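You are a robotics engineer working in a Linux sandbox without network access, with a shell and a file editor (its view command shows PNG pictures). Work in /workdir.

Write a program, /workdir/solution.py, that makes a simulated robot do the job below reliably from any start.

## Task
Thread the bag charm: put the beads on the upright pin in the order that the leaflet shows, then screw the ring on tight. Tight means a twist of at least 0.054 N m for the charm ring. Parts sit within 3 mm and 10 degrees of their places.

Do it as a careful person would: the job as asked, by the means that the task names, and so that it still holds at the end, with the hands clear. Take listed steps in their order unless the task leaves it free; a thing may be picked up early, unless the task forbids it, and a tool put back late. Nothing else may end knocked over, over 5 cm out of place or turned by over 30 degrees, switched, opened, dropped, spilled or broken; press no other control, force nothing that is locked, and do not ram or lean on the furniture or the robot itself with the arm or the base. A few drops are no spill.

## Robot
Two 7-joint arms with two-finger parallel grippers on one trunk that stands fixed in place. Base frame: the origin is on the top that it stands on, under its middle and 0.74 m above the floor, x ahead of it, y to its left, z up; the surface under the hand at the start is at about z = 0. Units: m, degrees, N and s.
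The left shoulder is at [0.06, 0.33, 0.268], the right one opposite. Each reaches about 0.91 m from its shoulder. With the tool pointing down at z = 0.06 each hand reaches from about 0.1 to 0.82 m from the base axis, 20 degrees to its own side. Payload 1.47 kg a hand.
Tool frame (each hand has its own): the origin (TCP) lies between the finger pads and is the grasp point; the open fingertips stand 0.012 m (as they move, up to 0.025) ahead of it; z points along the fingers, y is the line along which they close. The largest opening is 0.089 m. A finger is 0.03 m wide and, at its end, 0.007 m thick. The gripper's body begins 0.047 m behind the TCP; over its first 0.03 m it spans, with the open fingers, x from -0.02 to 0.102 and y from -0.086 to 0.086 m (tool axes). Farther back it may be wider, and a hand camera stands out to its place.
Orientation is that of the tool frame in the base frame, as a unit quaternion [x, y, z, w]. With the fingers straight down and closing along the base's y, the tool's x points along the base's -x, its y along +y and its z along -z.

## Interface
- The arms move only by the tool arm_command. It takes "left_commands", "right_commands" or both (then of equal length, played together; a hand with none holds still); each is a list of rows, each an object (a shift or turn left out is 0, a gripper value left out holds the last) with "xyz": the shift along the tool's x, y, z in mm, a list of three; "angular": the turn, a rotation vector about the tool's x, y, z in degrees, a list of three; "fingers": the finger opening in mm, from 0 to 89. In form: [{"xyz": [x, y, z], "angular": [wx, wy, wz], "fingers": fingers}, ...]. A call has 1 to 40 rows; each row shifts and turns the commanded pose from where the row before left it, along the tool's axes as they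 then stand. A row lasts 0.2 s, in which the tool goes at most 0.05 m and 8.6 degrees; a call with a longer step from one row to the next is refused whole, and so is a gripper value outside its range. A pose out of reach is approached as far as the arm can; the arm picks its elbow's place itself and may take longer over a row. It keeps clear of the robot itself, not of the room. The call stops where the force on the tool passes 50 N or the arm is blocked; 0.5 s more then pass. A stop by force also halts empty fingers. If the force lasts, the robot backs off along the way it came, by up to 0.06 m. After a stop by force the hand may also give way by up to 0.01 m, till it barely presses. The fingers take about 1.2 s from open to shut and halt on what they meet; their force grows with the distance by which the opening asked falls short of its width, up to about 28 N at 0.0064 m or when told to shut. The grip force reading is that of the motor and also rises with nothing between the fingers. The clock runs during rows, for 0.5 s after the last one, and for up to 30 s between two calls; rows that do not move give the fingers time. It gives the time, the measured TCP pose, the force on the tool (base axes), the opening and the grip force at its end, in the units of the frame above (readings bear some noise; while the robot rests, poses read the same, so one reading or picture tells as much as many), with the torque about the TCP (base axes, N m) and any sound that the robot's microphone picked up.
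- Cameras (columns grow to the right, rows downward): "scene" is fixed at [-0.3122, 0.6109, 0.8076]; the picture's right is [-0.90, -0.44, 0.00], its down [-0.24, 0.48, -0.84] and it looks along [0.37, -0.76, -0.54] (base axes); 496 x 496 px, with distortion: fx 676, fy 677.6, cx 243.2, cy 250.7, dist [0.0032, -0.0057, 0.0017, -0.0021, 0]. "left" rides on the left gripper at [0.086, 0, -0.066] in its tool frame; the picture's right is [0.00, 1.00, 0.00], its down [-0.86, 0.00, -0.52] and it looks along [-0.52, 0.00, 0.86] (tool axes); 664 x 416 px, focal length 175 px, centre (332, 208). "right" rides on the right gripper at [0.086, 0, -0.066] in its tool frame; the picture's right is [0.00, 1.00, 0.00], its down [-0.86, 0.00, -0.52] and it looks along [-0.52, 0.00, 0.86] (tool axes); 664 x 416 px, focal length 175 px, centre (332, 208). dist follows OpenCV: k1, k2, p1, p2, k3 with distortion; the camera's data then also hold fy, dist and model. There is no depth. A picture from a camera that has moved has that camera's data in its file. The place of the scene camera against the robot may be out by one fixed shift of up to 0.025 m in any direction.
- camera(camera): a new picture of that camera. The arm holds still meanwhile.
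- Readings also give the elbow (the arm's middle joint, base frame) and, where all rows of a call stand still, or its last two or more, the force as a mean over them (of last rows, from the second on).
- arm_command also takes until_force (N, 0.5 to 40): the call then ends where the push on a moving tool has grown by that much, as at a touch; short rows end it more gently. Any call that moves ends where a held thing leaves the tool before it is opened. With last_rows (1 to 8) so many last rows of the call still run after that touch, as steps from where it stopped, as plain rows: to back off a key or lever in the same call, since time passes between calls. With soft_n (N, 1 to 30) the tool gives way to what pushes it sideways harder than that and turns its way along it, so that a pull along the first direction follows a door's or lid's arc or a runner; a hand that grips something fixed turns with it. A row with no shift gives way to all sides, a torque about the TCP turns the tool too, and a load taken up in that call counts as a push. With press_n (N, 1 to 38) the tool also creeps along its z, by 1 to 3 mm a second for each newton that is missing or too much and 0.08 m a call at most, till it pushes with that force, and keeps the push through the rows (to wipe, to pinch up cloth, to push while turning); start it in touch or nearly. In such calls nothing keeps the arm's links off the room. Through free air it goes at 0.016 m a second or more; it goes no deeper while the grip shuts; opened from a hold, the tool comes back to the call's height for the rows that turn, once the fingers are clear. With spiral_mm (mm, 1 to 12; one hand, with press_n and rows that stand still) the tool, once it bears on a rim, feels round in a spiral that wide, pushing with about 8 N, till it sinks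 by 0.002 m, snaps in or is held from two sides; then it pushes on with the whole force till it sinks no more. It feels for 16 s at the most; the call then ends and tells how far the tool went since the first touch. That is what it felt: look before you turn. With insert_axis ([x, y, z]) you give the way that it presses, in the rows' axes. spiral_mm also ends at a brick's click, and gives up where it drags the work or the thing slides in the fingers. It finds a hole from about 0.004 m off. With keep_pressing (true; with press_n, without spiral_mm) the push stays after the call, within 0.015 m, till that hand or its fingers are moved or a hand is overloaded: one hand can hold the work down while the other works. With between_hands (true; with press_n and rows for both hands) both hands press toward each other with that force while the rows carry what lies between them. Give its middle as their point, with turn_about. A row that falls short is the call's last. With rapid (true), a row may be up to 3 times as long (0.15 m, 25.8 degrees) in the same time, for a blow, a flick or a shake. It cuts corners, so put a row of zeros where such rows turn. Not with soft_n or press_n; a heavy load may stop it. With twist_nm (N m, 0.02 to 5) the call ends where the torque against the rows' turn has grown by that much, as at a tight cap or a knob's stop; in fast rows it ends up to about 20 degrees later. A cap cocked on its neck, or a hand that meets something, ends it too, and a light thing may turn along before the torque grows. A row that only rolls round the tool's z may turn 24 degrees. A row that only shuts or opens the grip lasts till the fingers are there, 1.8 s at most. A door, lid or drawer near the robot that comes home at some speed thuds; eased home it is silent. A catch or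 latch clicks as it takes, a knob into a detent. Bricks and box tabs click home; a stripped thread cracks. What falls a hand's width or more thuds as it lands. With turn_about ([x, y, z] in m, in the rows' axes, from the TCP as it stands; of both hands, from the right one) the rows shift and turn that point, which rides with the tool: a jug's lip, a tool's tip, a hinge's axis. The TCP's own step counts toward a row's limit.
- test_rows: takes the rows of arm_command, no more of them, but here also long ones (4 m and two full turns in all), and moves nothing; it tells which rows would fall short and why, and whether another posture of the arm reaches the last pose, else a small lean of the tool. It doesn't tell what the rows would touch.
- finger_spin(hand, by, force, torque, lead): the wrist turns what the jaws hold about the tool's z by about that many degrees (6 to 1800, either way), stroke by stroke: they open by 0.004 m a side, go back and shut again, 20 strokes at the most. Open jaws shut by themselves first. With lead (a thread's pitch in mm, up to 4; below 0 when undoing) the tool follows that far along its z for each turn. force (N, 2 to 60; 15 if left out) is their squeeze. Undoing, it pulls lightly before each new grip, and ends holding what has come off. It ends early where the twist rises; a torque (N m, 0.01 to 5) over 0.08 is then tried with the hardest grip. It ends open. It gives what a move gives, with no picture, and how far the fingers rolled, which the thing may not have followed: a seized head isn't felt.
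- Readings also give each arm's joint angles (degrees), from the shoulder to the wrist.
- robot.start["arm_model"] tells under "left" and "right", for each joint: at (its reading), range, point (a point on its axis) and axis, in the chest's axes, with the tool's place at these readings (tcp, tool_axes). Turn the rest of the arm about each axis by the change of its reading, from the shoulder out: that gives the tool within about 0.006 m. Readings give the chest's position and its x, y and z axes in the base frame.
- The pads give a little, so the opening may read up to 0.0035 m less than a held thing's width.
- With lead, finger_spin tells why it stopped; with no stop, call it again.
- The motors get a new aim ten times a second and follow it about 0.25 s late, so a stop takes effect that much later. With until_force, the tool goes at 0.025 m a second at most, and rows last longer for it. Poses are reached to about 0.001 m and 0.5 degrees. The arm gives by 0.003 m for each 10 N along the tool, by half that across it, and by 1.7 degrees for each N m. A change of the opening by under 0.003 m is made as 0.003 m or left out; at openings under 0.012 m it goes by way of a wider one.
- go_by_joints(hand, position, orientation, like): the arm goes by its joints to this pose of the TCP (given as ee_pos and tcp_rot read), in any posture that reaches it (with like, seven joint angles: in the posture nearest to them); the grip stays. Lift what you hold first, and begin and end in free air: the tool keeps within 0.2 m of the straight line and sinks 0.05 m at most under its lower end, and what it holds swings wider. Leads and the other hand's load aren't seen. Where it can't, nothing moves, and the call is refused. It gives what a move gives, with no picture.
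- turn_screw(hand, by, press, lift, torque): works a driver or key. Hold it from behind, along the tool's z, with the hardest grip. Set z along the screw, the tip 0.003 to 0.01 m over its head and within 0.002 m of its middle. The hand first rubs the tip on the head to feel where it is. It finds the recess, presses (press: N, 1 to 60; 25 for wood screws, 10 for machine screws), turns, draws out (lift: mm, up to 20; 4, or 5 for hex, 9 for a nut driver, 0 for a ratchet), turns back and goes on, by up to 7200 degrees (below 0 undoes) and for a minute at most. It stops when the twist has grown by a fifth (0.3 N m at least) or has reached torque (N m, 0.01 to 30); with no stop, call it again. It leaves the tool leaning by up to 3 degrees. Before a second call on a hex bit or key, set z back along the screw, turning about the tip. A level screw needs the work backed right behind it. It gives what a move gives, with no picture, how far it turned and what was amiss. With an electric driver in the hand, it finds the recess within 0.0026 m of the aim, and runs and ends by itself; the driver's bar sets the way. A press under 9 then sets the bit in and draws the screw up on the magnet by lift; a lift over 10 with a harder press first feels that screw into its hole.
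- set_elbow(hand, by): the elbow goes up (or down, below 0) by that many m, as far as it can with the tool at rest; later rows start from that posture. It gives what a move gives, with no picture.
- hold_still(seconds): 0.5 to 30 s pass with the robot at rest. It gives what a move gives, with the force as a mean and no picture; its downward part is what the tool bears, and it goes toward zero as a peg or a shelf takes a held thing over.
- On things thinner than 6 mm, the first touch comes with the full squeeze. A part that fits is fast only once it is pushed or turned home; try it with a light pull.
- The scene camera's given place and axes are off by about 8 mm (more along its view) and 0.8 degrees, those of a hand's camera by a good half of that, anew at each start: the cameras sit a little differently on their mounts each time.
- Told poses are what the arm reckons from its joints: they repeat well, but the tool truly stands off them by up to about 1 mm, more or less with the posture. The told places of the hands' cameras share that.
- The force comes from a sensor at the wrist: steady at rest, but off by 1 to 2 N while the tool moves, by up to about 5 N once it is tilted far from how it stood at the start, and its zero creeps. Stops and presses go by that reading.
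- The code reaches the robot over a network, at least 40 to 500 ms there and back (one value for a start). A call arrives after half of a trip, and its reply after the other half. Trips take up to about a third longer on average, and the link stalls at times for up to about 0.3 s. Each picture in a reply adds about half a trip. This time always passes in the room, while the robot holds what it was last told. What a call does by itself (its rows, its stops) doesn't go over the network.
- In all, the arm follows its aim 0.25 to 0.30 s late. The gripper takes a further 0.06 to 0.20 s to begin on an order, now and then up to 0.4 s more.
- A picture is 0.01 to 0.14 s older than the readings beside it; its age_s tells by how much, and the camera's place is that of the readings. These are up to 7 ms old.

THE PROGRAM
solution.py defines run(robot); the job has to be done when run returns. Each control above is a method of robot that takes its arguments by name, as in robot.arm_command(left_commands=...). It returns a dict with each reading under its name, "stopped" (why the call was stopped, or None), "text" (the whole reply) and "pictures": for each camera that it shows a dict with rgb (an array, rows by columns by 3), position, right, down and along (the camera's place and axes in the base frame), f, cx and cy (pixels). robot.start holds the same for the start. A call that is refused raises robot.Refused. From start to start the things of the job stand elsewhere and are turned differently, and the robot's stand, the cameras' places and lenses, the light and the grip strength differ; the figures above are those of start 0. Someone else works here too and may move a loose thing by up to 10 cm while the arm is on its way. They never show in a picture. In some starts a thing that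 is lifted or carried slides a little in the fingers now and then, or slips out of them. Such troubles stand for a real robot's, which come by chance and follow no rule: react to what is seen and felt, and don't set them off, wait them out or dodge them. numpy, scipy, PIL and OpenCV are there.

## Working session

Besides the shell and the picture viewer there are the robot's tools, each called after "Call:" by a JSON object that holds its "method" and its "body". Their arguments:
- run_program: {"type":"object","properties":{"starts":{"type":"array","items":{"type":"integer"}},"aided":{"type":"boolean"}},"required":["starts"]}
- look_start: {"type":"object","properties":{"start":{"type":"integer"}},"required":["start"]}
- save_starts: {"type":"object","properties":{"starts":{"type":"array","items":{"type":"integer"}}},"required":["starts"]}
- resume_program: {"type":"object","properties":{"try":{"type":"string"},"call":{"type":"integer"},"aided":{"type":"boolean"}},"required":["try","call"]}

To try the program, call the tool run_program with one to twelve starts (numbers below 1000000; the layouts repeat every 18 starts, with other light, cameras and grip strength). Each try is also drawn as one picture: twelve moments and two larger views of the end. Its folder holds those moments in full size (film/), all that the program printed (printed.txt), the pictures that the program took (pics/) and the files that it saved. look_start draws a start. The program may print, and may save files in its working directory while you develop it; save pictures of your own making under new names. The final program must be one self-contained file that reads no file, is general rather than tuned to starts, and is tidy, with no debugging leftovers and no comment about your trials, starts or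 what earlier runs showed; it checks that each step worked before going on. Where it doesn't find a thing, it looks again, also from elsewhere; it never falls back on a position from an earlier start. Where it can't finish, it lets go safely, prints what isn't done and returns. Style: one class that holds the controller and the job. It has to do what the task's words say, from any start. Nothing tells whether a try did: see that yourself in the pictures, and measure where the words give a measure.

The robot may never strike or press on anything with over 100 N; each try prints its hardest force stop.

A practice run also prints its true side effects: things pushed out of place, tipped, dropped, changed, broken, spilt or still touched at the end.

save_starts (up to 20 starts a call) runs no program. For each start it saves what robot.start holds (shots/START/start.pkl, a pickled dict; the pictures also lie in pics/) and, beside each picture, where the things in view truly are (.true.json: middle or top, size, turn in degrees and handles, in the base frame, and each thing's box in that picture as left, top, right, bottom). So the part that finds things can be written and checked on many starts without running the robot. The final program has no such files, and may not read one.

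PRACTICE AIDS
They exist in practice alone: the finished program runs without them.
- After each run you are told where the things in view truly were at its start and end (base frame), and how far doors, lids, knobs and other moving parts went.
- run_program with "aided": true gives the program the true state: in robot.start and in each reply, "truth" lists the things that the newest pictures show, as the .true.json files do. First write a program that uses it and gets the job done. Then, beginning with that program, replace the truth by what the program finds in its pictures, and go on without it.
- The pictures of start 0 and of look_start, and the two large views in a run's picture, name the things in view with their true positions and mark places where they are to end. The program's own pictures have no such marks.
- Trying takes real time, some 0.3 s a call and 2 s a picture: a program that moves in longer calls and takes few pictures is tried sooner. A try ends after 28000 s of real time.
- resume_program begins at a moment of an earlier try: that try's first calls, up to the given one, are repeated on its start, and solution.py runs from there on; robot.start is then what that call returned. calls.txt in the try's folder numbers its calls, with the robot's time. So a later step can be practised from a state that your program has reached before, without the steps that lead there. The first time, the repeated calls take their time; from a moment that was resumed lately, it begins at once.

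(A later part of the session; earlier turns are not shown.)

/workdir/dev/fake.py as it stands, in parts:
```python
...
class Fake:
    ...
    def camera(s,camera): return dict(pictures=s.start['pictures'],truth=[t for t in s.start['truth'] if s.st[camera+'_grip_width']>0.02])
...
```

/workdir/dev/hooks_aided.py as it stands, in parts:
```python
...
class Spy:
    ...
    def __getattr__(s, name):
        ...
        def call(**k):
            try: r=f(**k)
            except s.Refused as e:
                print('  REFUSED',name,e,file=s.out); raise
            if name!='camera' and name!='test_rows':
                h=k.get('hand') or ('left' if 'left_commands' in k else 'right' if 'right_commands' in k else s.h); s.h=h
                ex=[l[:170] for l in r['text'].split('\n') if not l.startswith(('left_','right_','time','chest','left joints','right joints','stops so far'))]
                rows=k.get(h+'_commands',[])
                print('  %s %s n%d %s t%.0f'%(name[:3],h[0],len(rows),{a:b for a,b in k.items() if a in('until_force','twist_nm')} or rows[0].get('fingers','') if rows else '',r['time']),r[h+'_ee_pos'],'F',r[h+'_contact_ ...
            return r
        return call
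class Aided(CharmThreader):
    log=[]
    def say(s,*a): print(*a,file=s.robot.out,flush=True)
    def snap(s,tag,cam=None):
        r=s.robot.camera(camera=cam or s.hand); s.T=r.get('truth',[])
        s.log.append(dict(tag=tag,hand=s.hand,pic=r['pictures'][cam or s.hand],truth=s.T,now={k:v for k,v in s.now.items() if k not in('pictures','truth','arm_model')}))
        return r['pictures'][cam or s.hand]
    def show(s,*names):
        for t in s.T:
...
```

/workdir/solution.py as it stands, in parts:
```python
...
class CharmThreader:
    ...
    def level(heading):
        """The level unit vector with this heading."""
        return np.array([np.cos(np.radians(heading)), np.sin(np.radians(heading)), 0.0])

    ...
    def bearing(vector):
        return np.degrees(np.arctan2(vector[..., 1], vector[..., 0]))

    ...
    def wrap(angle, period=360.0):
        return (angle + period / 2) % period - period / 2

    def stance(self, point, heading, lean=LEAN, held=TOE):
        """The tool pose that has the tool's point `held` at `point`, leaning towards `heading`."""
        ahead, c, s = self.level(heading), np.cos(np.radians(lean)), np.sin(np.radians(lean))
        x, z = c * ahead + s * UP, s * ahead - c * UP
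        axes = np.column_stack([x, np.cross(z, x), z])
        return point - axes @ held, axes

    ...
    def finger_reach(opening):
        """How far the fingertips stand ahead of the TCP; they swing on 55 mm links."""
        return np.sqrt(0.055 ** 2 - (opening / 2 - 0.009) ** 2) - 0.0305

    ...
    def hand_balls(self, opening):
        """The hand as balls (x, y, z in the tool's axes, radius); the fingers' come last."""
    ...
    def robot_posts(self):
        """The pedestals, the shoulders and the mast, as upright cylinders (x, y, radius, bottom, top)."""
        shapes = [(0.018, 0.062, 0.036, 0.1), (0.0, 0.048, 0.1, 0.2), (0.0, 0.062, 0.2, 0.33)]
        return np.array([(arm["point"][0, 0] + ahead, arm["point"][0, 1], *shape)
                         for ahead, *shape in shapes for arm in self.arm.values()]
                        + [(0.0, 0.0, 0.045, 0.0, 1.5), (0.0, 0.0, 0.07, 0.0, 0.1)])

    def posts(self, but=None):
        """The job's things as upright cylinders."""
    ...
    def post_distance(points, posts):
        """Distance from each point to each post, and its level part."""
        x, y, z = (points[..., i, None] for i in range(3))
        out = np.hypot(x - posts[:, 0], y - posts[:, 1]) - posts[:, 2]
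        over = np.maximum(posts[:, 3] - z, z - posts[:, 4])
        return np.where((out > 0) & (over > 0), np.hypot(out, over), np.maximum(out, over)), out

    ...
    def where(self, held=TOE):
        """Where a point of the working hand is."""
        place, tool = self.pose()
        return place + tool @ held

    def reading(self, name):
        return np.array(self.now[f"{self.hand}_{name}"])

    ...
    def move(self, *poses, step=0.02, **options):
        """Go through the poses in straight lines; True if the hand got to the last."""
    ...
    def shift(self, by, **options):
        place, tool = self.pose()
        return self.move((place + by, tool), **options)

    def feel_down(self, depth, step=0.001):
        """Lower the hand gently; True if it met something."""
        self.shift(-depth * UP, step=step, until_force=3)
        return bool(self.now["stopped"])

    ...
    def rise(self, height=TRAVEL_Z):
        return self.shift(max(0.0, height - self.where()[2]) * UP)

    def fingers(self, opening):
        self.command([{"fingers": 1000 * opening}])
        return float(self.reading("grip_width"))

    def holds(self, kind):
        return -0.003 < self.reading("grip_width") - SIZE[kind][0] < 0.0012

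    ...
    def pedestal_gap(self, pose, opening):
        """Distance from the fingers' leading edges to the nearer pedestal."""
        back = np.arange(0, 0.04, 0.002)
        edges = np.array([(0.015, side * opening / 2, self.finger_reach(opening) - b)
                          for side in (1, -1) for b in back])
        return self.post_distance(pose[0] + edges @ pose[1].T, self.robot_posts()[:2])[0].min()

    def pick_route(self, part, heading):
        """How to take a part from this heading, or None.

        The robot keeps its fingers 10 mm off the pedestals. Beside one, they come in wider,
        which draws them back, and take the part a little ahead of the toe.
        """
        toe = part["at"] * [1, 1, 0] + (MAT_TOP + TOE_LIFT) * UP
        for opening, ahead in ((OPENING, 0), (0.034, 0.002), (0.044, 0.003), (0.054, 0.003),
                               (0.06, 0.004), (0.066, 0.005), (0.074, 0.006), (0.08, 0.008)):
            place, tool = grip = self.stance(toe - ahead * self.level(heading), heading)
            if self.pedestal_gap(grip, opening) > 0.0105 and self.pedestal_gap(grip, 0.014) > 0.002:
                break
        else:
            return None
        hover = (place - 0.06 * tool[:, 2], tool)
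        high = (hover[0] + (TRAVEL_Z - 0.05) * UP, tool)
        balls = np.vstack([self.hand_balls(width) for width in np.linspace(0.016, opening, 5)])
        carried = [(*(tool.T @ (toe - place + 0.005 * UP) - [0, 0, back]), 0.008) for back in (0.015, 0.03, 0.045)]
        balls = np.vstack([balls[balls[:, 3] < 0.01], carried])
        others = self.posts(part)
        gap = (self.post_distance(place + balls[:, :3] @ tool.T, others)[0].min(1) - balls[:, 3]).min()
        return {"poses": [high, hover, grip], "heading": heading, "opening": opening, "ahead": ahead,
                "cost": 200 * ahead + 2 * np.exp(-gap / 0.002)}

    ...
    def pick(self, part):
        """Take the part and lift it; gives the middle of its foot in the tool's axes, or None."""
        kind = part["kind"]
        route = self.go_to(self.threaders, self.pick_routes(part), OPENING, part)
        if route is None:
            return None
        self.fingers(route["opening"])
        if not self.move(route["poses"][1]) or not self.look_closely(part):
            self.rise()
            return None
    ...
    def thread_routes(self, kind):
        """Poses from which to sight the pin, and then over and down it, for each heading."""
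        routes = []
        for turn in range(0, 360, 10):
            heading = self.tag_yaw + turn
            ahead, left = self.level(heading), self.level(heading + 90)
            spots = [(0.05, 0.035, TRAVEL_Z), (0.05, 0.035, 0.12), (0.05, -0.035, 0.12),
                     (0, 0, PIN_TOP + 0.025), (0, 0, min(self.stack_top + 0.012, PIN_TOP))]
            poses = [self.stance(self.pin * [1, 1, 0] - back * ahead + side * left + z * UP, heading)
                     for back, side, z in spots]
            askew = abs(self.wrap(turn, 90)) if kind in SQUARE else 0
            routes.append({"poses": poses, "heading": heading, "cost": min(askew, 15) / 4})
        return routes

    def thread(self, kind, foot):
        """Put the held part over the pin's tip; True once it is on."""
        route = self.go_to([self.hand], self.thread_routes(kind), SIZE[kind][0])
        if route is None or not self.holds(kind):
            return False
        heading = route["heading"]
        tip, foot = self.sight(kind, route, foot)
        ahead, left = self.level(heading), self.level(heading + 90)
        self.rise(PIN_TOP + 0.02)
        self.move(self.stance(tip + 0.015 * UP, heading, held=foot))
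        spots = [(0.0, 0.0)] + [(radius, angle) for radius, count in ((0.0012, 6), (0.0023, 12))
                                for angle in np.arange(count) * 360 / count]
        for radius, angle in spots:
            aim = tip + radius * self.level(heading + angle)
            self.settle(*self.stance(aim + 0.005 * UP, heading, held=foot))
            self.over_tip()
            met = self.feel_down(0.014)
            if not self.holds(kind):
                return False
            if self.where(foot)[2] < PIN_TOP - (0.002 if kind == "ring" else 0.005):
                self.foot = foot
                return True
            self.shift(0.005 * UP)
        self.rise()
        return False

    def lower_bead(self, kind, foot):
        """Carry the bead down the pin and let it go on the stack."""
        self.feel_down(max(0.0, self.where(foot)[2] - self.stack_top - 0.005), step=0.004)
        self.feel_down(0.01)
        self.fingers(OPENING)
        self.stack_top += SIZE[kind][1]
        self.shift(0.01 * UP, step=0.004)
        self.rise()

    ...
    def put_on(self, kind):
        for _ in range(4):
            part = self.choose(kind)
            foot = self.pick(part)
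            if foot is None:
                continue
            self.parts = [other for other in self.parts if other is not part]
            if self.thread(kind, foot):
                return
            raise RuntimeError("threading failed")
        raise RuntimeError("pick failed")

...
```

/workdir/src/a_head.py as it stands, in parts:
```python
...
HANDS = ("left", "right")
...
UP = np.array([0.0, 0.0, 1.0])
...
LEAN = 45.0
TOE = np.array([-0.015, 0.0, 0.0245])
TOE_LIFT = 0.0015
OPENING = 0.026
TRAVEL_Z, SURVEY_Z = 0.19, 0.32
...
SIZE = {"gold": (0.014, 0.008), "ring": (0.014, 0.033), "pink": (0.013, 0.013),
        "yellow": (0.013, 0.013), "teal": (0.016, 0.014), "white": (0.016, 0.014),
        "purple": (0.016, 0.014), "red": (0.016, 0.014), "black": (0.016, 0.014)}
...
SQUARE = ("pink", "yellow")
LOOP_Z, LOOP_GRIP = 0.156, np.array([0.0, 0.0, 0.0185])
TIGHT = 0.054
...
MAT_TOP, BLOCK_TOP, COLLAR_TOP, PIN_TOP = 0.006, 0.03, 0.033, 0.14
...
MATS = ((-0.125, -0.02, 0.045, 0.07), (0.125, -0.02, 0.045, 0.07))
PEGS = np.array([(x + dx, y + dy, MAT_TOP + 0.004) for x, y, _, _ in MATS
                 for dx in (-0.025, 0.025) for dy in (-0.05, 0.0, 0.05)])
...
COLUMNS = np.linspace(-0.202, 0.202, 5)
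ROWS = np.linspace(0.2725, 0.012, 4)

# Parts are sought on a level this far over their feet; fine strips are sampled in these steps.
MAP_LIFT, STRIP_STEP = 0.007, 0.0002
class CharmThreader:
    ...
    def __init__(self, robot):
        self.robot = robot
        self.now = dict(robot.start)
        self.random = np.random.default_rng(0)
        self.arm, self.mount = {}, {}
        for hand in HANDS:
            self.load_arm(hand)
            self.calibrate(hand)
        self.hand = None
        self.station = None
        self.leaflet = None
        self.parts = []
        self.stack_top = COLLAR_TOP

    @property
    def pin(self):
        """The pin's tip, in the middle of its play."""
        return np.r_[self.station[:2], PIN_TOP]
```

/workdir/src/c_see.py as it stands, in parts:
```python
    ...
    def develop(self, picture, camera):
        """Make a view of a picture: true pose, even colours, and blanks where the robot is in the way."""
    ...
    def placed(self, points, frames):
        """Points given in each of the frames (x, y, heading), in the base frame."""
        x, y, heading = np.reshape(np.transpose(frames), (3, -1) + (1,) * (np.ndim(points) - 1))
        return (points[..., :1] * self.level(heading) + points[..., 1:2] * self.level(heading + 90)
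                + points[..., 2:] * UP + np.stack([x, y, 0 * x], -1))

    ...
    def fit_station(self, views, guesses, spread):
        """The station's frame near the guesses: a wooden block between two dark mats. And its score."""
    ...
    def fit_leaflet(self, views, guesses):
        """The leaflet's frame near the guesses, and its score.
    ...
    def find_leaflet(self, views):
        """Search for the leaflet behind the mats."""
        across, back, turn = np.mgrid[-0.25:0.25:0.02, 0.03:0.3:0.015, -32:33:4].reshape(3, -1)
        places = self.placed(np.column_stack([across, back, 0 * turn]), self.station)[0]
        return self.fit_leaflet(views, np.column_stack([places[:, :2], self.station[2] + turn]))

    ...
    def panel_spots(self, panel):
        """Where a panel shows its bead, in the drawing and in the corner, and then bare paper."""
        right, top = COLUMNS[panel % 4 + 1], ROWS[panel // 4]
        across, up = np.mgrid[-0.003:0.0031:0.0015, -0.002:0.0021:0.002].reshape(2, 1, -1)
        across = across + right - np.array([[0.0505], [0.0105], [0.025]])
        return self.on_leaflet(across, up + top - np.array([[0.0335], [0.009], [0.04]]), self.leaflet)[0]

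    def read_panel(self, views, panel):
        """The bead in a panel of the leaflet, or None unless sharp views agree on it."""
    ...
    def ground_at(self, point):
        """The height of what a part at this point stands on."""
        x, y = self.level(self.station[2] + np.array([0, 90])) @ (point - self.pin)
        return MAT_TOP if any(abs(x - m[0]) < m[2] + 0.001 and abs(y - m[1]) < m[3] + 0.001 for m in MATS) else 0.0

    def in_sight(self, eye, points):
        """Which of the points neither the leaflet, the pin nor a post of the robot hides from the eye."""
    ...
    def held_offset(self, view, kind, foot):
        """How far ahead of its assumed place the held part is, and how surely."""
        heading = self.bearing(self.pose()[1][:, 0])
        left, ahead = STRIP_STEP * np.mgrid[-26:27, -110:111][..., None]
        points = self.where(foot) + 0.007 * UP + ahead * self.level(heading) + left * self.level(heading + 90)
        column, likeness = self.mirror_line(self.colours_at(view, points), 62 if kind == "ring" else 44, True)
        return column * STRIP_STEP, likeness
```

```bash
cd /workdir && cat > src/d_job.py <<'E'

    # ------------------------------------------------------------------ looking round

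    def look_at(self, point, height=TRAVEL_Z):
        """Carry a camera to where it sees the point, from a new side each time; the view, or None."""
        around = point + 0.05 * self.level(np.arange(0, 360, 45))
        routes = []
        for heading in np.arange(0, 360, 20) + self.random.uniform(0, 20):
            toe = point * [1, 1, 0] - 0.13 * self.level(heading) + height * UP
            hidden = 1 - self.in_sight(toe + 0.135 * UP, around).mean()
            averted = 1 - self.level(heading) @ self.level(self.station[2] + 90)
            stale = sum(np.exp(-np.linalg.norm(toe - other) / 0.05) for other in self.lookouts)
            routes.append({"poses": [self.stance(toe, heading)], "cost": 3 * hidden + 0.4 * averted + 3 * stale})
        if self.go_to(HANDS, routes, OPENING) is None:
            return None
        self.lookouts.append(self.where())
        return self.look()

    def locate(self):
        """Find the station and its leaflet; gives the views that show them."""
        fresh = [self.develop(self.robot.start["pictures"][camera], camera) for camera in HANDS + ("scene",)]
        first = fresh[:2]
        for self.hand in HANDS:
            self.rise(SURVEY_Z)
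            self.fingers(OPENING)
        for lookout in ((0.25, -0.3, 0), (0.4, 0.3, 0), (0.35, 0, 0), (0.2, -0.6, 0), (0.2, 0.6, 0), (0.55, 0, 0)):
            self.station, quality = max(map(self.find_station, fresh), key=lambda found: found[1])
            close = []
            for _ in range(3 if quality > 0.35 else 0):
                close += filter(None, [self.look_at(self.pin * [1, 1, 0] + BLOCK_TOP * UP, SURVEY_Z)])
                if close:
                    self.station, quality = self.fit_station(close, [self.station, self.station + [0, 0, 180]], 0.015)
                    leaflet, clearness = self.find_leaflet(first + close)
                    if quality > 0.5 and clearness > 0.35:
                        self.leaflet = leaflet
                        return first + close
            fresh = [self.look_at(np.array(lookout), SURVEY_Z) or self.look()]
        raise RuntimeError("the pin and its leaflet were not found")

    def survey(self):
        """Look over the station and note the parts; gives the beads in the leaflet's order."""
        views = self.locate()
        mats = self.placed(np.array(MATS)[:, :3] * [1, 1, 0], self.station)[0]
        views += filter(None, [self.look_at(mat + MAT_TOP * UP) for mat in mats])
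        self.station, _ = self.fit_station(views[len(HANDS):], self.station, 0.003)
        self.leaflet, _ = self.fit_leaflet(views, self.leaflet)
        for view in views[len(HANDS):]:
            self.note_parts(view)
        order = []
        for panel in BEAD_PANELS:
            for _ in range(4):
                if self.read_panel(views, panel):
                    break
                spot = self.panel_spots(panel)[0, 0]
                views += filter(None, [self.look_at(spot, max(TRAVEL_Z, spot[2] + 0.03))])
            order.append(self.read_panel(views, panel))
        if None in order:
            raise RuntimeError("the leaflet could not be read")
        return order

    def note_parts(self, view):
        """Bring the list of loose parts up to date with a view."""

    def choose(self, kind):
        """A loose part of this kind, from left to right along the mats. Searches if none is known."""

    def look_closely(self, part):
        """Place the part afresh from just over it; False unless it is still where it was."""

    # ------------------------------------------------------------------ picking

    def pedestal_gap(self, pose, opening):
        """Distance from the fingers' leading edges to the nearer pedestal."""
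        back = np.arange(0, 0.04, 0.002)
        edges = np.array([(0.015, side * opening / 2, self.finger_reach(opening) - b)
                          for side in (1, -1) for b in back])
        return self.post_distance(pose[0] + edges @ pose[1].T, self.robot_posts()[:2])[0].min()

    def stud_gap(self, spot, heading, opening):
        """How far toes that shut on this spot stay from the mats' pegs and edges."""
        rim = np.clip(2 * self.level(np.arange(0, 360, 2)), -1, 1)
        edges = [rim * [dx, dy, 0] + [x, y, MAT_TOP] for x, y, dx, dy in MATS]
        studs = self.placed(np.vstack([PEGS, *edges]), self.station)[0] - spot
        ahead, aside, height = np.abs(studs @ self.level(heading)), np.abs(studs @ self.level(heading + 90)), studs[:, 2]
        gaps = np.maximum.reduce([ahead - height, aside - opening / 2 - 0.0075, 0.0065 - aside])
        return gaps[height > 0.001].min() - 0.0015

    def pick_route(self, part, heading):
        """How to take a part from this heading, or None.

        The robot keeps its fingers 10 mm off the pedestals. Beside one, they come in wider,
        which draws them back, and take the part a little ahead of the toe.
        """
        for opening, ahead in ((OPENING, 0), (0.034, 0.002), (0.044, 0.003), (0.054, 0.003),
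                               (0.06, 0.004), (0.066, 0.005), (0.074, 0.006), (0.08, 0.008)):
            spot = part["at"] - ahead * self.level(heading)
            place, tool = grip = self.stance(spot + TOE_LIFT * UP, heading)
            if self.pedestal_gap(grip, opening) > 0.0105 and self.pedestal_gap(grip, 0.014) > 0.002:
                break
        else:
            return None
        hover = (place - 0.06 * tool[:, 2], tool)
        high = (hover[0] + (TRAVEL_Z - 0.05) * UP, tool)
        balls = np.vstack([self.hand_balls(width) for width in np.linspace(0.016, opening, 5)])
        carried = [(*((part["at"] - place + 0.01 * UP) @ tool - [0, 0, back]), 0.008) for back in (0.015, 0.03, 0.045)]
        balls = np.vstack([balls[balls[:, 3] < 0.01], carried])
        gap = (self.post_distance(place + balls[:, :3] @ tool.T, self.posts(part))[0].min(1) - balls[:, 3]).min()
        tight = np.exp(-gap / 0.002) + np.exp(-max(self.stud_gap(spot, heading, opening), -0.003) / 0.002)
        return {"poses": [high, hover, grip], "heading": heading, "opening": opening, "ahead": ahead,
                "cost": 200 * ahead + 2 * tight}

    def pick_routes(self, part):
        if part["kind"] in SQUARE:
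            turns = [(part["yaw"] + quarter + off, off) for quarter in range(0, 360, 90) for off in range(-24, 25, 6)]
        elif part["kind"] == "ring":
            turns = [(part["yaw"] + half + off, off * 0.7) for half in (0, 180) for off in range(-24, 25, 6)]
        else:
            turns = [(heading + self.random.uniform(0, 6), 0) for heading in range(0, 360, 6)]
        routes = [(self.pick_route(part, heading), off) for heading, off in turns]
        return [dict(route, cost=route["cost"] + (off / 12) ** 2) for route, off in routes if route]

    def pick(self, part):
        """Take the part and lift it; gives the middle of its foot in the tool's axes, or None."""
        kind = part["kind"]
        route = self.go_to(self.threaders, self.pick_routes(part), OPENING, part)
        if route is None:
            return None
        self.fingers(route["opening"])
        if not self.move(route["poses"][1]) or not self.look_closely(part):
            self.rise()
            return None
        route = self.pick_route(part, route["heading"]) or route
        (_, hover, (place, tool)), opening = route["poses"], route["opening"]
        self.fingers(opening)
        self.move(hover, (place - 0.03 * tool[:, 2], tool))
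        self.move((place, tool), step=0.003, until_force=4)
        self.feel_down(0.014)
        drawn_back = (TOE[2] - self.finger_reach(opening)) * np.cos(np.radians(LEAN))
        ground = min(self.where()[2] + drawn_back, part["at"][2] + 0.0015)
        self.shift((TOE_LIFT + drawn_back) * UP)
        self.fingers(0)
        foot = self.where() * [1, 1, 0] + route["ahead"] * self.level(route["heading"]) + ground * UP
        foot = (foot - self.pose()[0]) @ tool
        if not self.holds(kind):
            self.fingers(opening)
        self.shift(0.005 * UP, step=0.002)
        self.shift(-0.06 * tool[:, 2], step=0.008)
        self.rise()
        return foot if self.holds(kind) else None

    # ------------------------------------------------------------------ threading

    def thread_routes(self, kind):
        """Poses from which to sight the pin, and then over and down it, for each heading."""
        routes = []
        for turn in range(0, 360, 10):
            heading = self.station[2] + turn
            ahead, left = self.level(heading), self.level(heading + 90)
            spots = [(0.05, 0.035, TRAVEL_Z), (0.05, 0.035, 0.11), (0.05, -0.035, 0.11),
                     (0, 0, PIN_TOP + 0.025), (0, 0, min(self.stack_top + 0.012, PIN_TOP))]
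            poses = [self.stance(self.pin * [1, 1, 0] - back * ahead + side * left + z * UP, heading)
                     for back, side, z in spots]
            askew = abs(self.wrap(turn, 90)) if kind in SQUARE else 0
            routes.append({"poses": poses, "heading": heading, "cost": min(askew, 15) / 4})
        return routes

    def sight(self, kind, route, foot):
        """Look at the pin from two sides; gives its tip, and the held part's foot as it is seen."""
        views = []
        for pose in route["poses"][1:3]:
            self.move(pose)
            views.append(self.look())
        across, offsets, _ = zip(*map(self.pin_offset, views))
        tip = self.pin + np.linalg.lstsq(across, offsets, rcond=None)[0]
        ahead, _ = self.held_offset(views[-1], kind, foot)
        return tip, foot + ahead * self.level(route["heading"]) @ self.pose()[1]

    def thread(self, kind, foot):
        """Put the held part over the pin's tip; True once it is on."""
        route = self.go_to([self.hand], self.thread_routes(kind), SIZE[kind][0])
        if route is None or not self.holds(kind):
            return False
        heading = route["heading"]
        tip, foot = self.sight(kind, route, foot)
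        self.rise(PIN_TOP + 0.02)
        self.move(self.stance(tip + 0.015 * UP, heading, held=foot))
        spots = [(0.0, 0.0)] + [(radius, angle) for radius, count in ((0.0012, 6), (0.0023, 12))
                                for angle in np.arange(count) * 360 / count]
        for radius, angle in spots:
            aim = tip + radius * self.level(heading + angle)
            self.settle(*self.stance(aim + 0.005 * UP, heading, held=foot))
            self.feel_down(0.014)
            if not self.holds(kind):
                return False
            if self.where(foot)[2] < PIN_TOP - (0.002 if kind == "ring" else 0.005):
                return True
            self.shift(0.005 * UP)
        self.rise()
        return False

    def lower_bead(self, kind, foot):
        """Carry the bead down the pin and let it go on the stack."""
        self.feel_down(max(0.0, self.where(foot)[2] - self.stack_top - 0.005), step=0.004)
        self.feel_down(0.01)
        self.fingers(OPENING)
        self.stack_top += SIZE[kind][1]
        self.shift(0.01 * UP, step=0.004)
        self.rise()

    # ------------------------------------------------------------------ the ring

    def loop_stance(self, heading, lean, over=0.0):
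        """The pose that grips the loop of the ring on the pin."""
        held = LOOP_GRIP - [0.009 * (lean == LEAN), 0, 0]
        return self.stance(self.pin * [1, 1, 0] + (LOOP_Z + over) * UP, heading, lean, held)

    def screw_routes(self, headings, sweep):
        """Strokes about the pin from these headings, with the hand as upright as there is room for."""
        turns = [(0, 0.05), (sweep, 0.05)] + [(turn, 0.0) for turn in np.linspace(sweep, 0, 4)]
        return [{"heading": heading, "lean": lean, "sweep": sweep, "cost": abs(lean) / 25,
                 "poses": [self.loop_stance(heading - turn, lean, over) for turn, over in turns]}
                for lean in (0, -10, -18, -26, LEAN) for heading in headings]

    def twist(self):
        """The torque on the hand about the pin."""
        return (self.reading("torque") + np.cross(self.pose()[0] - self.pin, self.reading("contact_force")))[2]

    def heading(self):
        return self.bearing(self.pose()[1][:, 1]) + 90

    def turn_to(self, heading, lean, step, **options):
        """Turn the hand about the pin, by `step` degrees a row."""
        turn = self.wrap(heading - self.heading())
        headings = heading - np.linspace(turn, 0, 2 + int(abs(turn) / step))[1:]
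        return self.move(*[self.loop_stance(each, lean) for each in headings], **options)

    def screw(self, yaw):
        """Screw the ring down by quarter turns, gripping its loop by the faces and the edges in turn.

        Only the faces bear the last, hard part. `yaw` is the heading of the loop's plane.
        """
        route, twist = None, 0.0
        for _ in range(40):
            snug = twist > 0.025
            turn = route and (route["heading"] - yaw + 8) % (180 if snug else 90) - 8
            if route is None or turn > route["sweep"] - 5:
                self.rise(PIN_TOP + 0.06)
                routes = self.screw_routes((yaw, yaw + 180), 30) if snug else self.screw_routes(range(0, 360, 15), 90)
                route = self.go_to(HANDS, routes, LOOP_OPENING)
                if route is None:
                    raise RuntimeError("there is no room to turn the ring")
                turn = (route["heading"] - yaw + 8) % 90 - 8
                self.fingers(LOOP_OPENING)
                self.move(self.loop_stance(route["heading"] - turn, route["lean"], 0.05))
                self.move(self.loop_stance(route["heading"] - turn, route["lean"]), step=0.005, until_force=5)
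            self.turn_to(route["heading"] - turn, route["lean"], 5.5)
            by_faces = self.fingers(0) < 0.008
            self.turn_to(route["heading"] - route["sweep"], route["lean"], 0.8 if snug else 2.5,
                         twist_nm=2.2 * TIGHT if snug else 0.04)
            yaw, twist = self.heading() + (0 if by_faces else 90), self.twist()
            self.fingers(LOOP_OPENING)
            twist -= self.twist()
            if by_faces and twist > 1.8 * TIGHT:
                return
        raise RuntimeError("the ring does not get tight")

    # ------------------------------------------------------------------ the job

    def put_on(self, kind):
        for _ in range(4):
            part = self.choose(kind)
            foot = self.pick(part)
            if foot is None:
                continue
            self.parts = [other for other in self.parts if other is not part]
            if self.thread(kind, foot):
                return foot
            raise RuntimeError("threading failed")
        raise RuntimeError("pick failed")

    def work(self):
        order = self.survey()
        self.threaders = [hand for hand in HANDS if self.plans(hand, self.thread_routes("white"), OPENING)]
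        for kind in order:
            self.lower_bead(kind, self.put_on(kind))
        self.put_on("ring")
        self.fingers(OPENING)
        self.shift(-0.06 * self.pose()[1][:, 2], step=0.006)
        self.screw(self.ring_yaw())
        self.rise(PIN_TOP + 0.11)
E
python - <<'E'
s=open('/workdir/src/a_head.py').read()
s=s.replace("LOOP_Z, LOOP_GRIP = 0.156, np.array([0.0, 0.0, 0.0185])","LOOP_Z, LOOP_OPENING, LOOP_GRIP = 0.156, 0.034, np.array([0.0, 0.0, 0.0185])")
s=s.replace("ROWS = np.linspace(0.2725, 0.012, 4)\n","ROWS = np.linspace(0.2725, 0.012, 4)\nBEAD_PANELS = range(1, 9)\n")
s=s.replace("        self.parts = []\n","        self.parts = []\n        self.lookouts = []\n")
open('/workdir/src/a_head.py','w').write(s)
s=open('/workdir/dev/hooks_aided.py').read()
spy=s[:s.index('class Aided')]
open('/workdir/dev/spy.py','w').write(spy+'''class Logged(CharmThreader):
    log=[]; tag='survey'; T=[]
    def say(s,*a): print(*a,file=s.robot.out,flush=True)
    def look(s):
        import sys
        r=s.robot.camera(camera=s.hand); s.T=r.get('truth',[]); tag=sys._getframe(1).f_code.co_name+' '+s.tag
        s.log.append(dict(tag=tag,hand=s.hand,pic=r['pictures'][s.hand],truth=s.T,stack=s.stack_top,station=s.station,leaflet=s.leaflet,now={k:v for k,v in s.now.items() if k not in('pictures','truth','arm_model')}))
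        s.say(' LOOK',len(s.log)-2,tag)
        return s.develop(r['pictures'][s.hand],s.hand)
    def show(s,*names):
        for t in s.T:
            if any(t['name'].startswith(n) for n in names) and 'gift' not in t['name']: s.say('   T',t['name'],t['centre'],t.get('yaw'),t.get('tilt'))
    def go_to(s,*a,**k):
        t=time.time(); r=super().go_to(*a,**k); s.say('GO',s.hand,r and {k:float(np.round(v,3)) for k,v in r.items() if np.isscalar(v)},'%.1fs'%(time.time()-t)); return r
    def plans(s,hand,*a,**k):
        r=super().plans(hand,*a,**k); s.say(' plans',hand,[(float(round(p['cost'],2)),np.round(p['way'][-1]).astype(int).tolist(),len(p['way'])) for p in r[:1]]); return r
    def settle(s,*a): s.taps+=1; return super().settle(*a)
    def sight(s,kind,route,foot):
        tip,f=super().sight(kind,route,foot); s.say('SIGHT',(tip-s.pin)*1000,(f-foot)*1000,s.where(f)); s.show('charm ring' if kind=='ring' else kind,'charm pin'); return tip,f
    def thread(s,kind,foot):
        s.taps=0; r=super().thread(kind,foot); print(kind,s.hand[0],s.taps,'' if r else 'FAIL',end='; '); return r
''')
open('/workdir/dev/hooks_aided.py','w').write('''class Aided(Logged):
    def tparts(s,T):
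        out=[]
        for t in T:
            if ('bead' in t['name'] or t['name']=='charm ring') and t['centre'][2]<0.03:
                c=np.array(t['centre']); out.append(dict(kind='ring' if 'ring' in t['name'] else t['name'].split()[0],at=np.r_[c[:2],s.ground_at(c)],yaw=t.get('yaw',0),tilt=t.get('tilt')))
        return out
    def survey(s):
        o=super().survey(); s.parts=s.tparts(s.robot.start['truth'])
        for e in s.log[1:]:
            s.parts+=[p for p in s.tparts(e['truth']) if all(np.linalg.norm(p['at']-q['at'])>0.01 for q in s.parts)]
        print(s.station,s.leaflet,len(s.log)-1,o==ORDER or o); return ORDER
    def choose(s,kind):
        s.say('==',kind); s.tag=kind
        return min([p for p in s.parts if p['kind']==kind],key=lambda p:p['at']@s.level(s.station[2]))
    def look_closely(s,part):
        s.look(); s.show(part['kind']+' ' if part['kind']!='ring' else 'charm ring')
        n=min([p for p in s.tparts(s.T) if p['kind']==part['kind']],key=lambda p:np.linalg.norm(p['at']-part['at']))
        d=np.linalg.norm(n['at']-part['at']); part.update(n)
        if d>0.006: print('MOVED %.3f'%d,part)
        return d<0.006
    def pick(s,part):
        f=super().pick(part)
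        if f is None: print('NOPICK',part['kind'],s.reading('grip_width'))
        return f
    def ring_yaw(s):
        s.look(); s.show('charm ring'); return [t for t in s.T if t['name']=='charm ring'][0]['yaw']
    def lower_bead(s,kind,foot):
        super().lower_bead(kind,foot)
ORDER=['gold','teal','white','pink','purple','white','red','gold']
def run(robot):
    j=Aided(Spy(robot)); j.log.append(dict(tag='START',start=dict(robot.start)))
    try: j.work(); print('DONE',j.now['time'])
    except Exception: print(traceback.format_exc()[-300:])
    j.tag='end'; j.look(); j.show('charm ring')
    pickle.dump(j.log,open('log.pkl','wb'))
''')
E
cat src/[a-z]_*.py dev/spy.py dev/hooks_aided.py > solution.py; python -c "import solution"
```

```text
(no output)
```

Call:
{"method": "run_program", "body": {"starts": [0,1,3], "aided": true}}

```text
start 0: the program ran to its end; ended at 127 s after 68 calls; force stops 0; side effects: none; picture: runs/017_start0/film.png
truly, at the start (base frame, m): gold flat bead middle [0.217, -0.149, 0.01], turned -92.0 degrees; teal round bead middle [0.117, -0.395, 0.013], turned -93.0 degrees; white round bead middle [0.161, -0.132, 0.013], turned -87.0 degrees; pink square bead middle [0.216, -0.449, 0.013], turned -86.0 degrees; purple round bead middle [0.096, -0.154, 0.013], turned -117.0 degrees; white round bead middle [0.153, -0.41, 0.013], turned -89.0 degrees; red round bead middle [0.192, -0.203, 0.013], turned -90.0 degrees; gold flat bead middle [0.119, -0.446, 0.01], turned -70.0 degrees; charm ring middle [0.202, -0.399, 0.022], turned -103.0 degrees; pink gift box right front ear middle [0.047, -0.776, 0.002], turned to -0.0 degrees (shut 90.0, open 0.0); pink gift box wall top middle [0.156, -0.743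, 0.002], turned to -0.0 degrees (shut 90.0, open 0.0); pink gift box inner wall middle [0.156, -0.713, 0.002], turned to -0.0 degrees (shut 90.0, open 0.0); powder compact middle [0.086, -0.62, 0.009], turned -90.0 degrees; pink gift box front wall middle [0.156, -0.774, 0.002], turned to -0.0 degrees (shut 90.0, open 0.0); pink gift box right side middle [0.047, -0.868, 0.002], turned to -0.0 degrees (shut 90.0, open 0.0); mascara carton middle [0.206, -0.62, 0.009], turned -87.0 degrees
truly, at the end (base frame, m): gold flat bead middle [0.176, -0.291, 0.037], turned -140.0 degrees; teal round bead middle [0.114, -0.387, 0.013], turned -94.0 degrees; white round bead middle [0.161, -0.132, 0.013], turned -87.0 degrees; pink square bead middle [0.216, -0.449, 0.013], turned -86.0 degrees; purple round bead middle [0.096, -0.154, 0.013], turned -117.0 degrees; white round bead middle [0.153, -0.41, 0.013], turned -89.0 degrees; red round bead middle [0.192, -0.203, 0.013], turned -90.0 degrees; gold flat bead middle [0.119, -0.446, 0.01], turned -70.0 degrees; charm ring middle [0.202, -0.399, 0.022], turned -103.0 degrees; yellow square bead middle [0.156, -0.44, 0.013], turned -90.0 degrees; charm pin middle [0.176, -0.29, 0.073], turned -90.0 degrees; mascara carton middle [0.206, -0.62, 0.009], turned -87.0 degrees; powder compact middle [0.086, -0.62, 0.009], turned -90.0 degrees; black round bead middle [0.156, -0.19, 0.013], turned -90.0 degrees; bag charm leaflet middle [0.419, -0.29, 0.133], turned -90.0 degrees; pink gift box inner wall middle [0.156, -0.713, 0.002], turned to -0.0 degrees (shut 90.0, open 0.0)
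truly, parts that move: pink gift box right front ear turns from 90 (shut) to 0 (open) degrees: -0 at the start, -0 to -0 on the way, -0 at the end; pink gift box wall top turns from 90 (shut) to 0 (open) degrees: -0 at the start, -0 to -0 on the way, -0 at the end; pink gift box inner wall turns from 90 (shut) to 0 (open) degrees: -0 at the start, -0 to -0 on the way, -0 at the end; pink gift box front wall turns from 90 (shut) to 0 (open) degrees: -0 at the start, -0 to -0 on the way, -0 at the end; pink gift box right side turns from 90 (shut) to 0 (open) degrees: -0 at the start, -0 to -0 on the way, -0 at the end; pink gift box left front ear turns from 90 (shut) to 0 (open) degrees: -0 at the start, -0 to -0 on the way, -0 at the end
[  0.1762  -0.2891 270.0985] [  0.321   -0.291  269.9605] 3 True
gold l 1 ; NOPICK teal 0.0795
MOVED 0.009 {'kind': 'teal', 'at': array([ 0.114, -0.387,  0.006]), 'yaw': -94.0, 'tilt': 0}
NOPICK teal 0.0735
NOPICK teal 0.0735
NOPICK teal 0.0735
  try: j.work(); print('DONE',j.now['time'])
         ~~~~~~^^
  File "solution.py", line 1031, in work
    self.lower_bead(kind, self.put_on(kind))
                          ~~~~~~~~~~~^^^^^^
  File "solution.py", line 1025, in put_on
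    raise RuntimeError("pick failed")
RuntimeError: pick failed

start 1: the program ran to its end; ended at 966 s after 461 calls; force stops 0; side effects: none; picture: runs/017_start1/film.png
truly, at the start (base frame, m): gold flat bead middle [0.447, 0.186, 0.01], turned 63.0 degrees; teal round bead middle [0.633, 0.342, 0.013], turned 51.0 degrees; white round bead middle [0.398, 0.214, 0.013], turned 59.0 degrees; pink square bead middle [0.587, 0.468, 0.013], turned 44.0 degrees; purple round bead middle [0.486, 0.218, 0.013], turned 45.0 degrees; white round bead middle [0.603, 0.394, 0.013], turned 45.0 degrees; red round bead middle [0.398, 0.274, 0.013], turned 49.0 degrees; gold flat bead middle [0.65, 0.382, 0.01], turned 47.0 degrees; charm ring middle [0.56, 0.412, 0.022], turned 43.0 degrees; bag charm leaflet middle [0.334, 0.491, 0.133], turned 40.0 degrees; charm pin middle [0.504, 0.33, 0.073], turned 45.0 degrees; nail buffer block middle [0.338, -0.083, 0.045], turned 45.0 degrees; black round bead middle [0.448, 0.245, 0.013], turned 45.0 degrees; pink polish bottle middle [0.288, -0.132, 0.035], turned 45.0 degrees; yellow square bead middle [0.624, 0.422, 0.013], turned 45.0 degrees
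truly, at the end (base frame, m): teal round bead middle [0.505, 0.33, 0.048], turned 59.0 degrees; white round bead middle [0.504, 0.33, 0.062], turned 8.0 degrees; pink square bead middle [0.504, 0.33, 0.075], turned 45.0 degrees; purple round bead middle [0.504, 0.33, 0.089], turned 52.0 degrees; white round bead middle [0.504, 0.33, 0.103], turned 52.0 degrees; red round bead middle [0.504, 0.33, 0.117], turned 47.0 degrees; charm ring middle [0.504, 0.33, 0.15], turned 67.0 degrees; black round bead middle [0.448, 0.245, 0.013], turned 45.0 degrees; bag charm leaflet middle [0.334, 0.491, 0.133], turned 40.0 degrees; yellow square bead middle [0.624, 0.422, 0.013], turned 45.0 degrees; mascara carton middle [0.716, 0.585, 0.009], turned 48.0 degrees; nail buffer block middle [0.338, -0.083, 0.045], turned 45.0 degrees; powder compact middle [0.801, 0.5, 0.009], turned 45.0 degrees; pink polish bottle middle [0.288, -0.132, 0.035], turned 45.0 degrees
truly, parts that move: pink gift box inner wall turns from 90 (shut) to 0 (open) degrees: -0 at the start, -0 to -0 on the way, -0 at the end; pink gift box wall top turns from 90 (shut) to 0 (open) degrees: -0 at the start, -0 to -0 on the way, -0 at the end
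[ 0.5054  0.3314 44.8922] [ 0.3971  0.4163 39.7201] 3 True
gold l 1 ; teal l 1 ; white l 1 ; pink l 1 ; purple l 1 ; white l 1 ; red l 1 ; gold l 11 ; ring l 13 ; DONE 965.9

start 3: the program ran to its end; ended at 371 s after 223 calls; force stops 0; side effects: chm bead2 on the floor; picture: runs/017_start3/film.png
truly, at the start (base frame, m): gold flat bead middle [0.214, -0.131, 0.01], turned -91.0 degrees; teal round bead middle [0.096, -0.41, 0.013], turned -90.0 degrees; white round bead middle [0.144, -0.142, 0.013], turned -86.0 degrees; pink square bead middle [0.217, -0.426, 0.013], turned -94.0 degrees; purple round bead middle [0.119, -0.199, 0.013], turned -75.0 degrees; white round bead middle [0.146, -0.39, 0.013], turned -98.0 degrees; red round bead middle [0.202, -0.166, 0.013], turned -89.0 degrees; gold flat bead middle [0.126, -0.424, 0.01], turned -94.0 degrees; charm ring middle [0.194, -0.381, 0.022], turned -73.0 degrees; pink gift box right front ear middle [0.047, -0.776, 0.002], turned to -0.0 degrees (shut 90.0, open 0.0); pink gift box wall top middle [0.156, -0.743, 0.002], turned to -0.0 degrees (shut 90.0, open 0.0); pink gift box inner wall middle [0.156, -0.713, 0.002], turned to -0.0 degrees (shut 90.0, open 0.0); powder compact middle [0.086, -0.62, 0.009], turned -90.0 degrees; pink gift box front wall middle [0.156, -0.774, 0.002], turned to -0.0 degrees (shut 90.0, open 0.0); pink gift box right side middle [0.047, -0.868, 0.002], turned to -0.0 degrees (shut 90.0, open 0.0); pink gift box middle [0.156, -0.868, 0.002], turned -180.0 degrees
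truly, at the end (base frame, m): gold flat bead middle [0.177, -0.29, 0.037], turned -118.0 degrees; teal round bead middle [0.177, -0.29, 0.048], turned -54.0 degrees; pink square bead middle [0.177, -0.29, 0.062], turned -1.0 degrees; purple round bead middle [0.176, -0.29, 0.075], turned -82.0 degrees; white round bead middle [0.139, -0.383, 0.014], turned -8.0 degrees; red round bead middle [0.202, -0.166, 0.013], turned -89.0 degrees; gold flat bead middle [0.126, -0.424, 0.01], turned -94.0 degrees; charm ring middle [0.194, -0.381, 0.022], turned -73.0 degrees; yellow square bead middle [0.156, -0.44, 0.013], turned -90.0 degrees; charm pin middle [0.176, -0.29, 0.073], turned -90.0 degrees; powder compact middle [0.086, -0.62, 0.009], turned -90.0 degrees; mascara carton middle [0.206, -0.62, 0.009], turned -87.0 degrees; black round bead middle [0.156, -0.19, 0.013], turned -90.0 degrees; pink gift box inner wall middle [0.156, -0.713, 0.002], turned to -0.0 degrees (shut 90.0, open 0.0); bag charm leaflet middle [0.401, -0.178, 0.133], turned -71.0 degrees; pink gift box wall top middle [0.156, -0.743, 0.002], turned to -0.0 degrees (shut 90.0, open 0.0)
truly, parts that move: pink gift box right front ear turns from 90 (shut) to 0 (open) degrees: -0 at the start, -0 to -0 on the way, -0 at the end; pink gift box wall top turns from 90 (shut) to 0 (open) degrees: -0 at the start, -0 to -0 on the way, -0 at the end; pink gift box inner wall turns from 90 (shut) to 0 (open) degrees: -0 at the start, -0 to -0 on the way, -0 at the end; pink gift box front wall turns from 90 (shut) to 0 (open) degrees: -0 at the start, -0 to -0 on the way, -0 at the end; pink gift box right side turns from 90 (shut) to 0 (open) degrees: -0 at the start, -0 to -0 on the way, -0 at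 the end; pink gift box left front ear turns from 90 (shut) to 0 (open) degrees: -0 at the start, -0 to -0 on the way, -0 at the end
[  0.177   -0.2907 270.2812] [  0.308  -0.211 289.001] 7 True
gold l 1 ; teal r 1 ; white r 2 ; pink r 1 ; purple r 1 ; NOPICK white 0.026
MOVED 0.009 {'kind': 'white', 'at': array([ 0.14 , -0.397,  0.006]), 'yaw': -85.0, 'tilt': 0}
NOPICK white 0.026
NOPICK white 0.026
MOVED 0.014 {'kind': 'white', 'at': array([ 0.139, -0.383,  0.006]), 'yaw': -8.0, 'tilt': 67}
NOPICK white 0.026
  try: j.work(); print('DONE',j.now['time'])
         ~~~~~~^^
  File "solution.py", line 1031, in work
    self.lower_bead(kind, self.put_on(kind))
                          ~~~~~~~~~~~^^^^^^
  File "solution.py", line 1025, in put_on
    raise RuntimeError("pick failed")
RuntimeError: pick failed
```

```bash
cd /workdir && cat > dev/tr.sh <<'E'
#!/bin/bash
# tr.sh run from to
sed -n "$2,$3p" /workdir/runs/$1/trace.txt | sed "s/{'until_force': \([0-9.]*\)}/uf\1/; s/{'twist_nm': \([0-9.]\{4\}\)[0-9]*}/tw\1/; s/, / /g; s/  */ /g; s/\[[-0-9 ]*\] \(\[.\|$\)/\1/; s/0\././g" | cut -c1-${4:-150}
E
chmod +x dev/tr.sh; grep -n "==" runs/017_start0/trace.txt runs/017_start3/trace.txt; dev/tr.sh 017_start0 50 85 220
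```

```text
runs/017_start0/trace.txt:28:== gold
runs/017_start0/trace.txt:70:== teal
runs/017_start0/trace.txt:94:== teal
runs/017_start0/trace.txt:104:== teal
runs/017_start0/trace.txt:108:== teal
runs/017_start3/trace.txt:60:== gold
runs/017_start3/trace.txt:105:== teal
runs/017_start3/trace.txt:146:== white
runs/017_start3/trace.txt:188:== pink
runs/017_start3/trace.txt:226:== purple
runs/017_start3/trace.txt:266:== white
runs/017_start3/trace.txt:286:== white
runs/017_start3/trace.txt:297:== white
runs/017_start3/trace.txt:318:== white
 go_ l n0 t57 [.2344 -.258 .2185] F [-.5 .4 .0] Tz .07 w .014 
GO left {'heading': 60.099 'cost': .0} 4.8s
 arm l n5 t59 [.2354 -.257 .1372] F [-.4 .4 .4] Tz .05 w .014 
 LOOK 4 sight gold
 arm l n4 t61 [.1735 -.222 .1381] F [-.5 -.2 .2] Tz .03 w .014 
 LOOK 5 sight gold
SIGHT [-.2784 -2.0218 . ] [ .5685 -.0034 .5628] [ .1699 -.2284 .1091]
 T gold flat bead [.17 -.228 .113] -14.0 0
 T gold flat bead [.119 -.446 .01] -7.0 0
 T charm pin [.176 -.29 .073] -9.0 0
 arm l n3 t62 [.1746 -.2222 .188] F [-.5 .4 -.3] Tz .06 w .014 
 arm l n4 t64 [.1795 -.2847 .1829] F [-.4 .4 .2] Tz .04 w .014 
 arm l n7 t66 [.1793 -.2846 .1746] F [-.3 -.2 .1] Tz .02 w .014 
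 arm l n3 t67 [.1796 -.2844 .1745] F [-.5 .2 .1] Tz .05 w .014 
 arm l n15 uf3 t71 [.1797 -.2845 .1588] F [-.6 .3 .3] Tz .06 w .014 
 arm l n23 uf3 t76 [.1792 -.2848 .0686] F [.1 .4 .0] Tz .01 w .014 
 arm l n11 uf3 t79 [.1796 -.2849 .0612] F [-.8 .6 .3] Tz .09 w .014 ["stopped in row 11 (left hand): the force on the tool changed by as much as was asked; the commanded pose now lies on the row's line as far along as th
 arm l n1 26.0 t80 [.1796 -.2849 .0612] F [-.7 .5 .0] Tz .08 w .026 
 arm l n3 t82 [.1793 -.2849 .0715] F [-.4 .6 -.2] Tz .06 w .026 
 arm l n8 t84 [.1798 -.2849 .2172] F [-.5 .1 .0] Tz .04 w .026 
== teal
 plans left []
 plans right [(2.98 [13 -44 -55 144 -14 108 -148] 2)]
 plans left [(.09 [21 -17 14 115 11 75 -47] 2)]
 go_ l n0 t87 [.3845 .0503 .3551] F [-.5 .1 -.4] Tz .02 w .026 
 go_ r n0 t89 [.3148 -.5827 .3085] F [-.4 -.1 .2] Tz -.01 w .0265 
 go_ r n0 t91 [.2561 -.543 .2678] F [.0 .0 -.2] Tz -.01 w .0265 
 go_ r n0 t94 [.202 -.4934 .2372] F [.3 -.1 -.9] Tz .0 w .0265 
 go_ r n0 t96 [.1531 -.4391 .2181] F [1.0 .0 -1.4] Tz .05 w .0265 
GO right {'heading': 129.312 'opening': .08 'ahead': .008 'cost': 1.998} 9.0s
 arm r n1 8.0 t97 [.1532 -.4392 .2182] F [.6 .1 -1.2] Tz .02 w .0795 
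 arm r n8 t100 [.1536 -.4397 .0775] F [1.3 .0 -1.2] Tz .07 w .0795 
 LOOK 6 look_closely teal
 T teal round bead [.117 -.395 .013] -93.0 0
 arm r n1 8.0 t101 [.1536 -.4396 .0774] F [.9 .2 -1.2] Tz .07 w .0795 
 arm r n3 t102 [.1394 -.4229 .057] F [.7 -.3 -1.1] Tz .02 w .0795 
```

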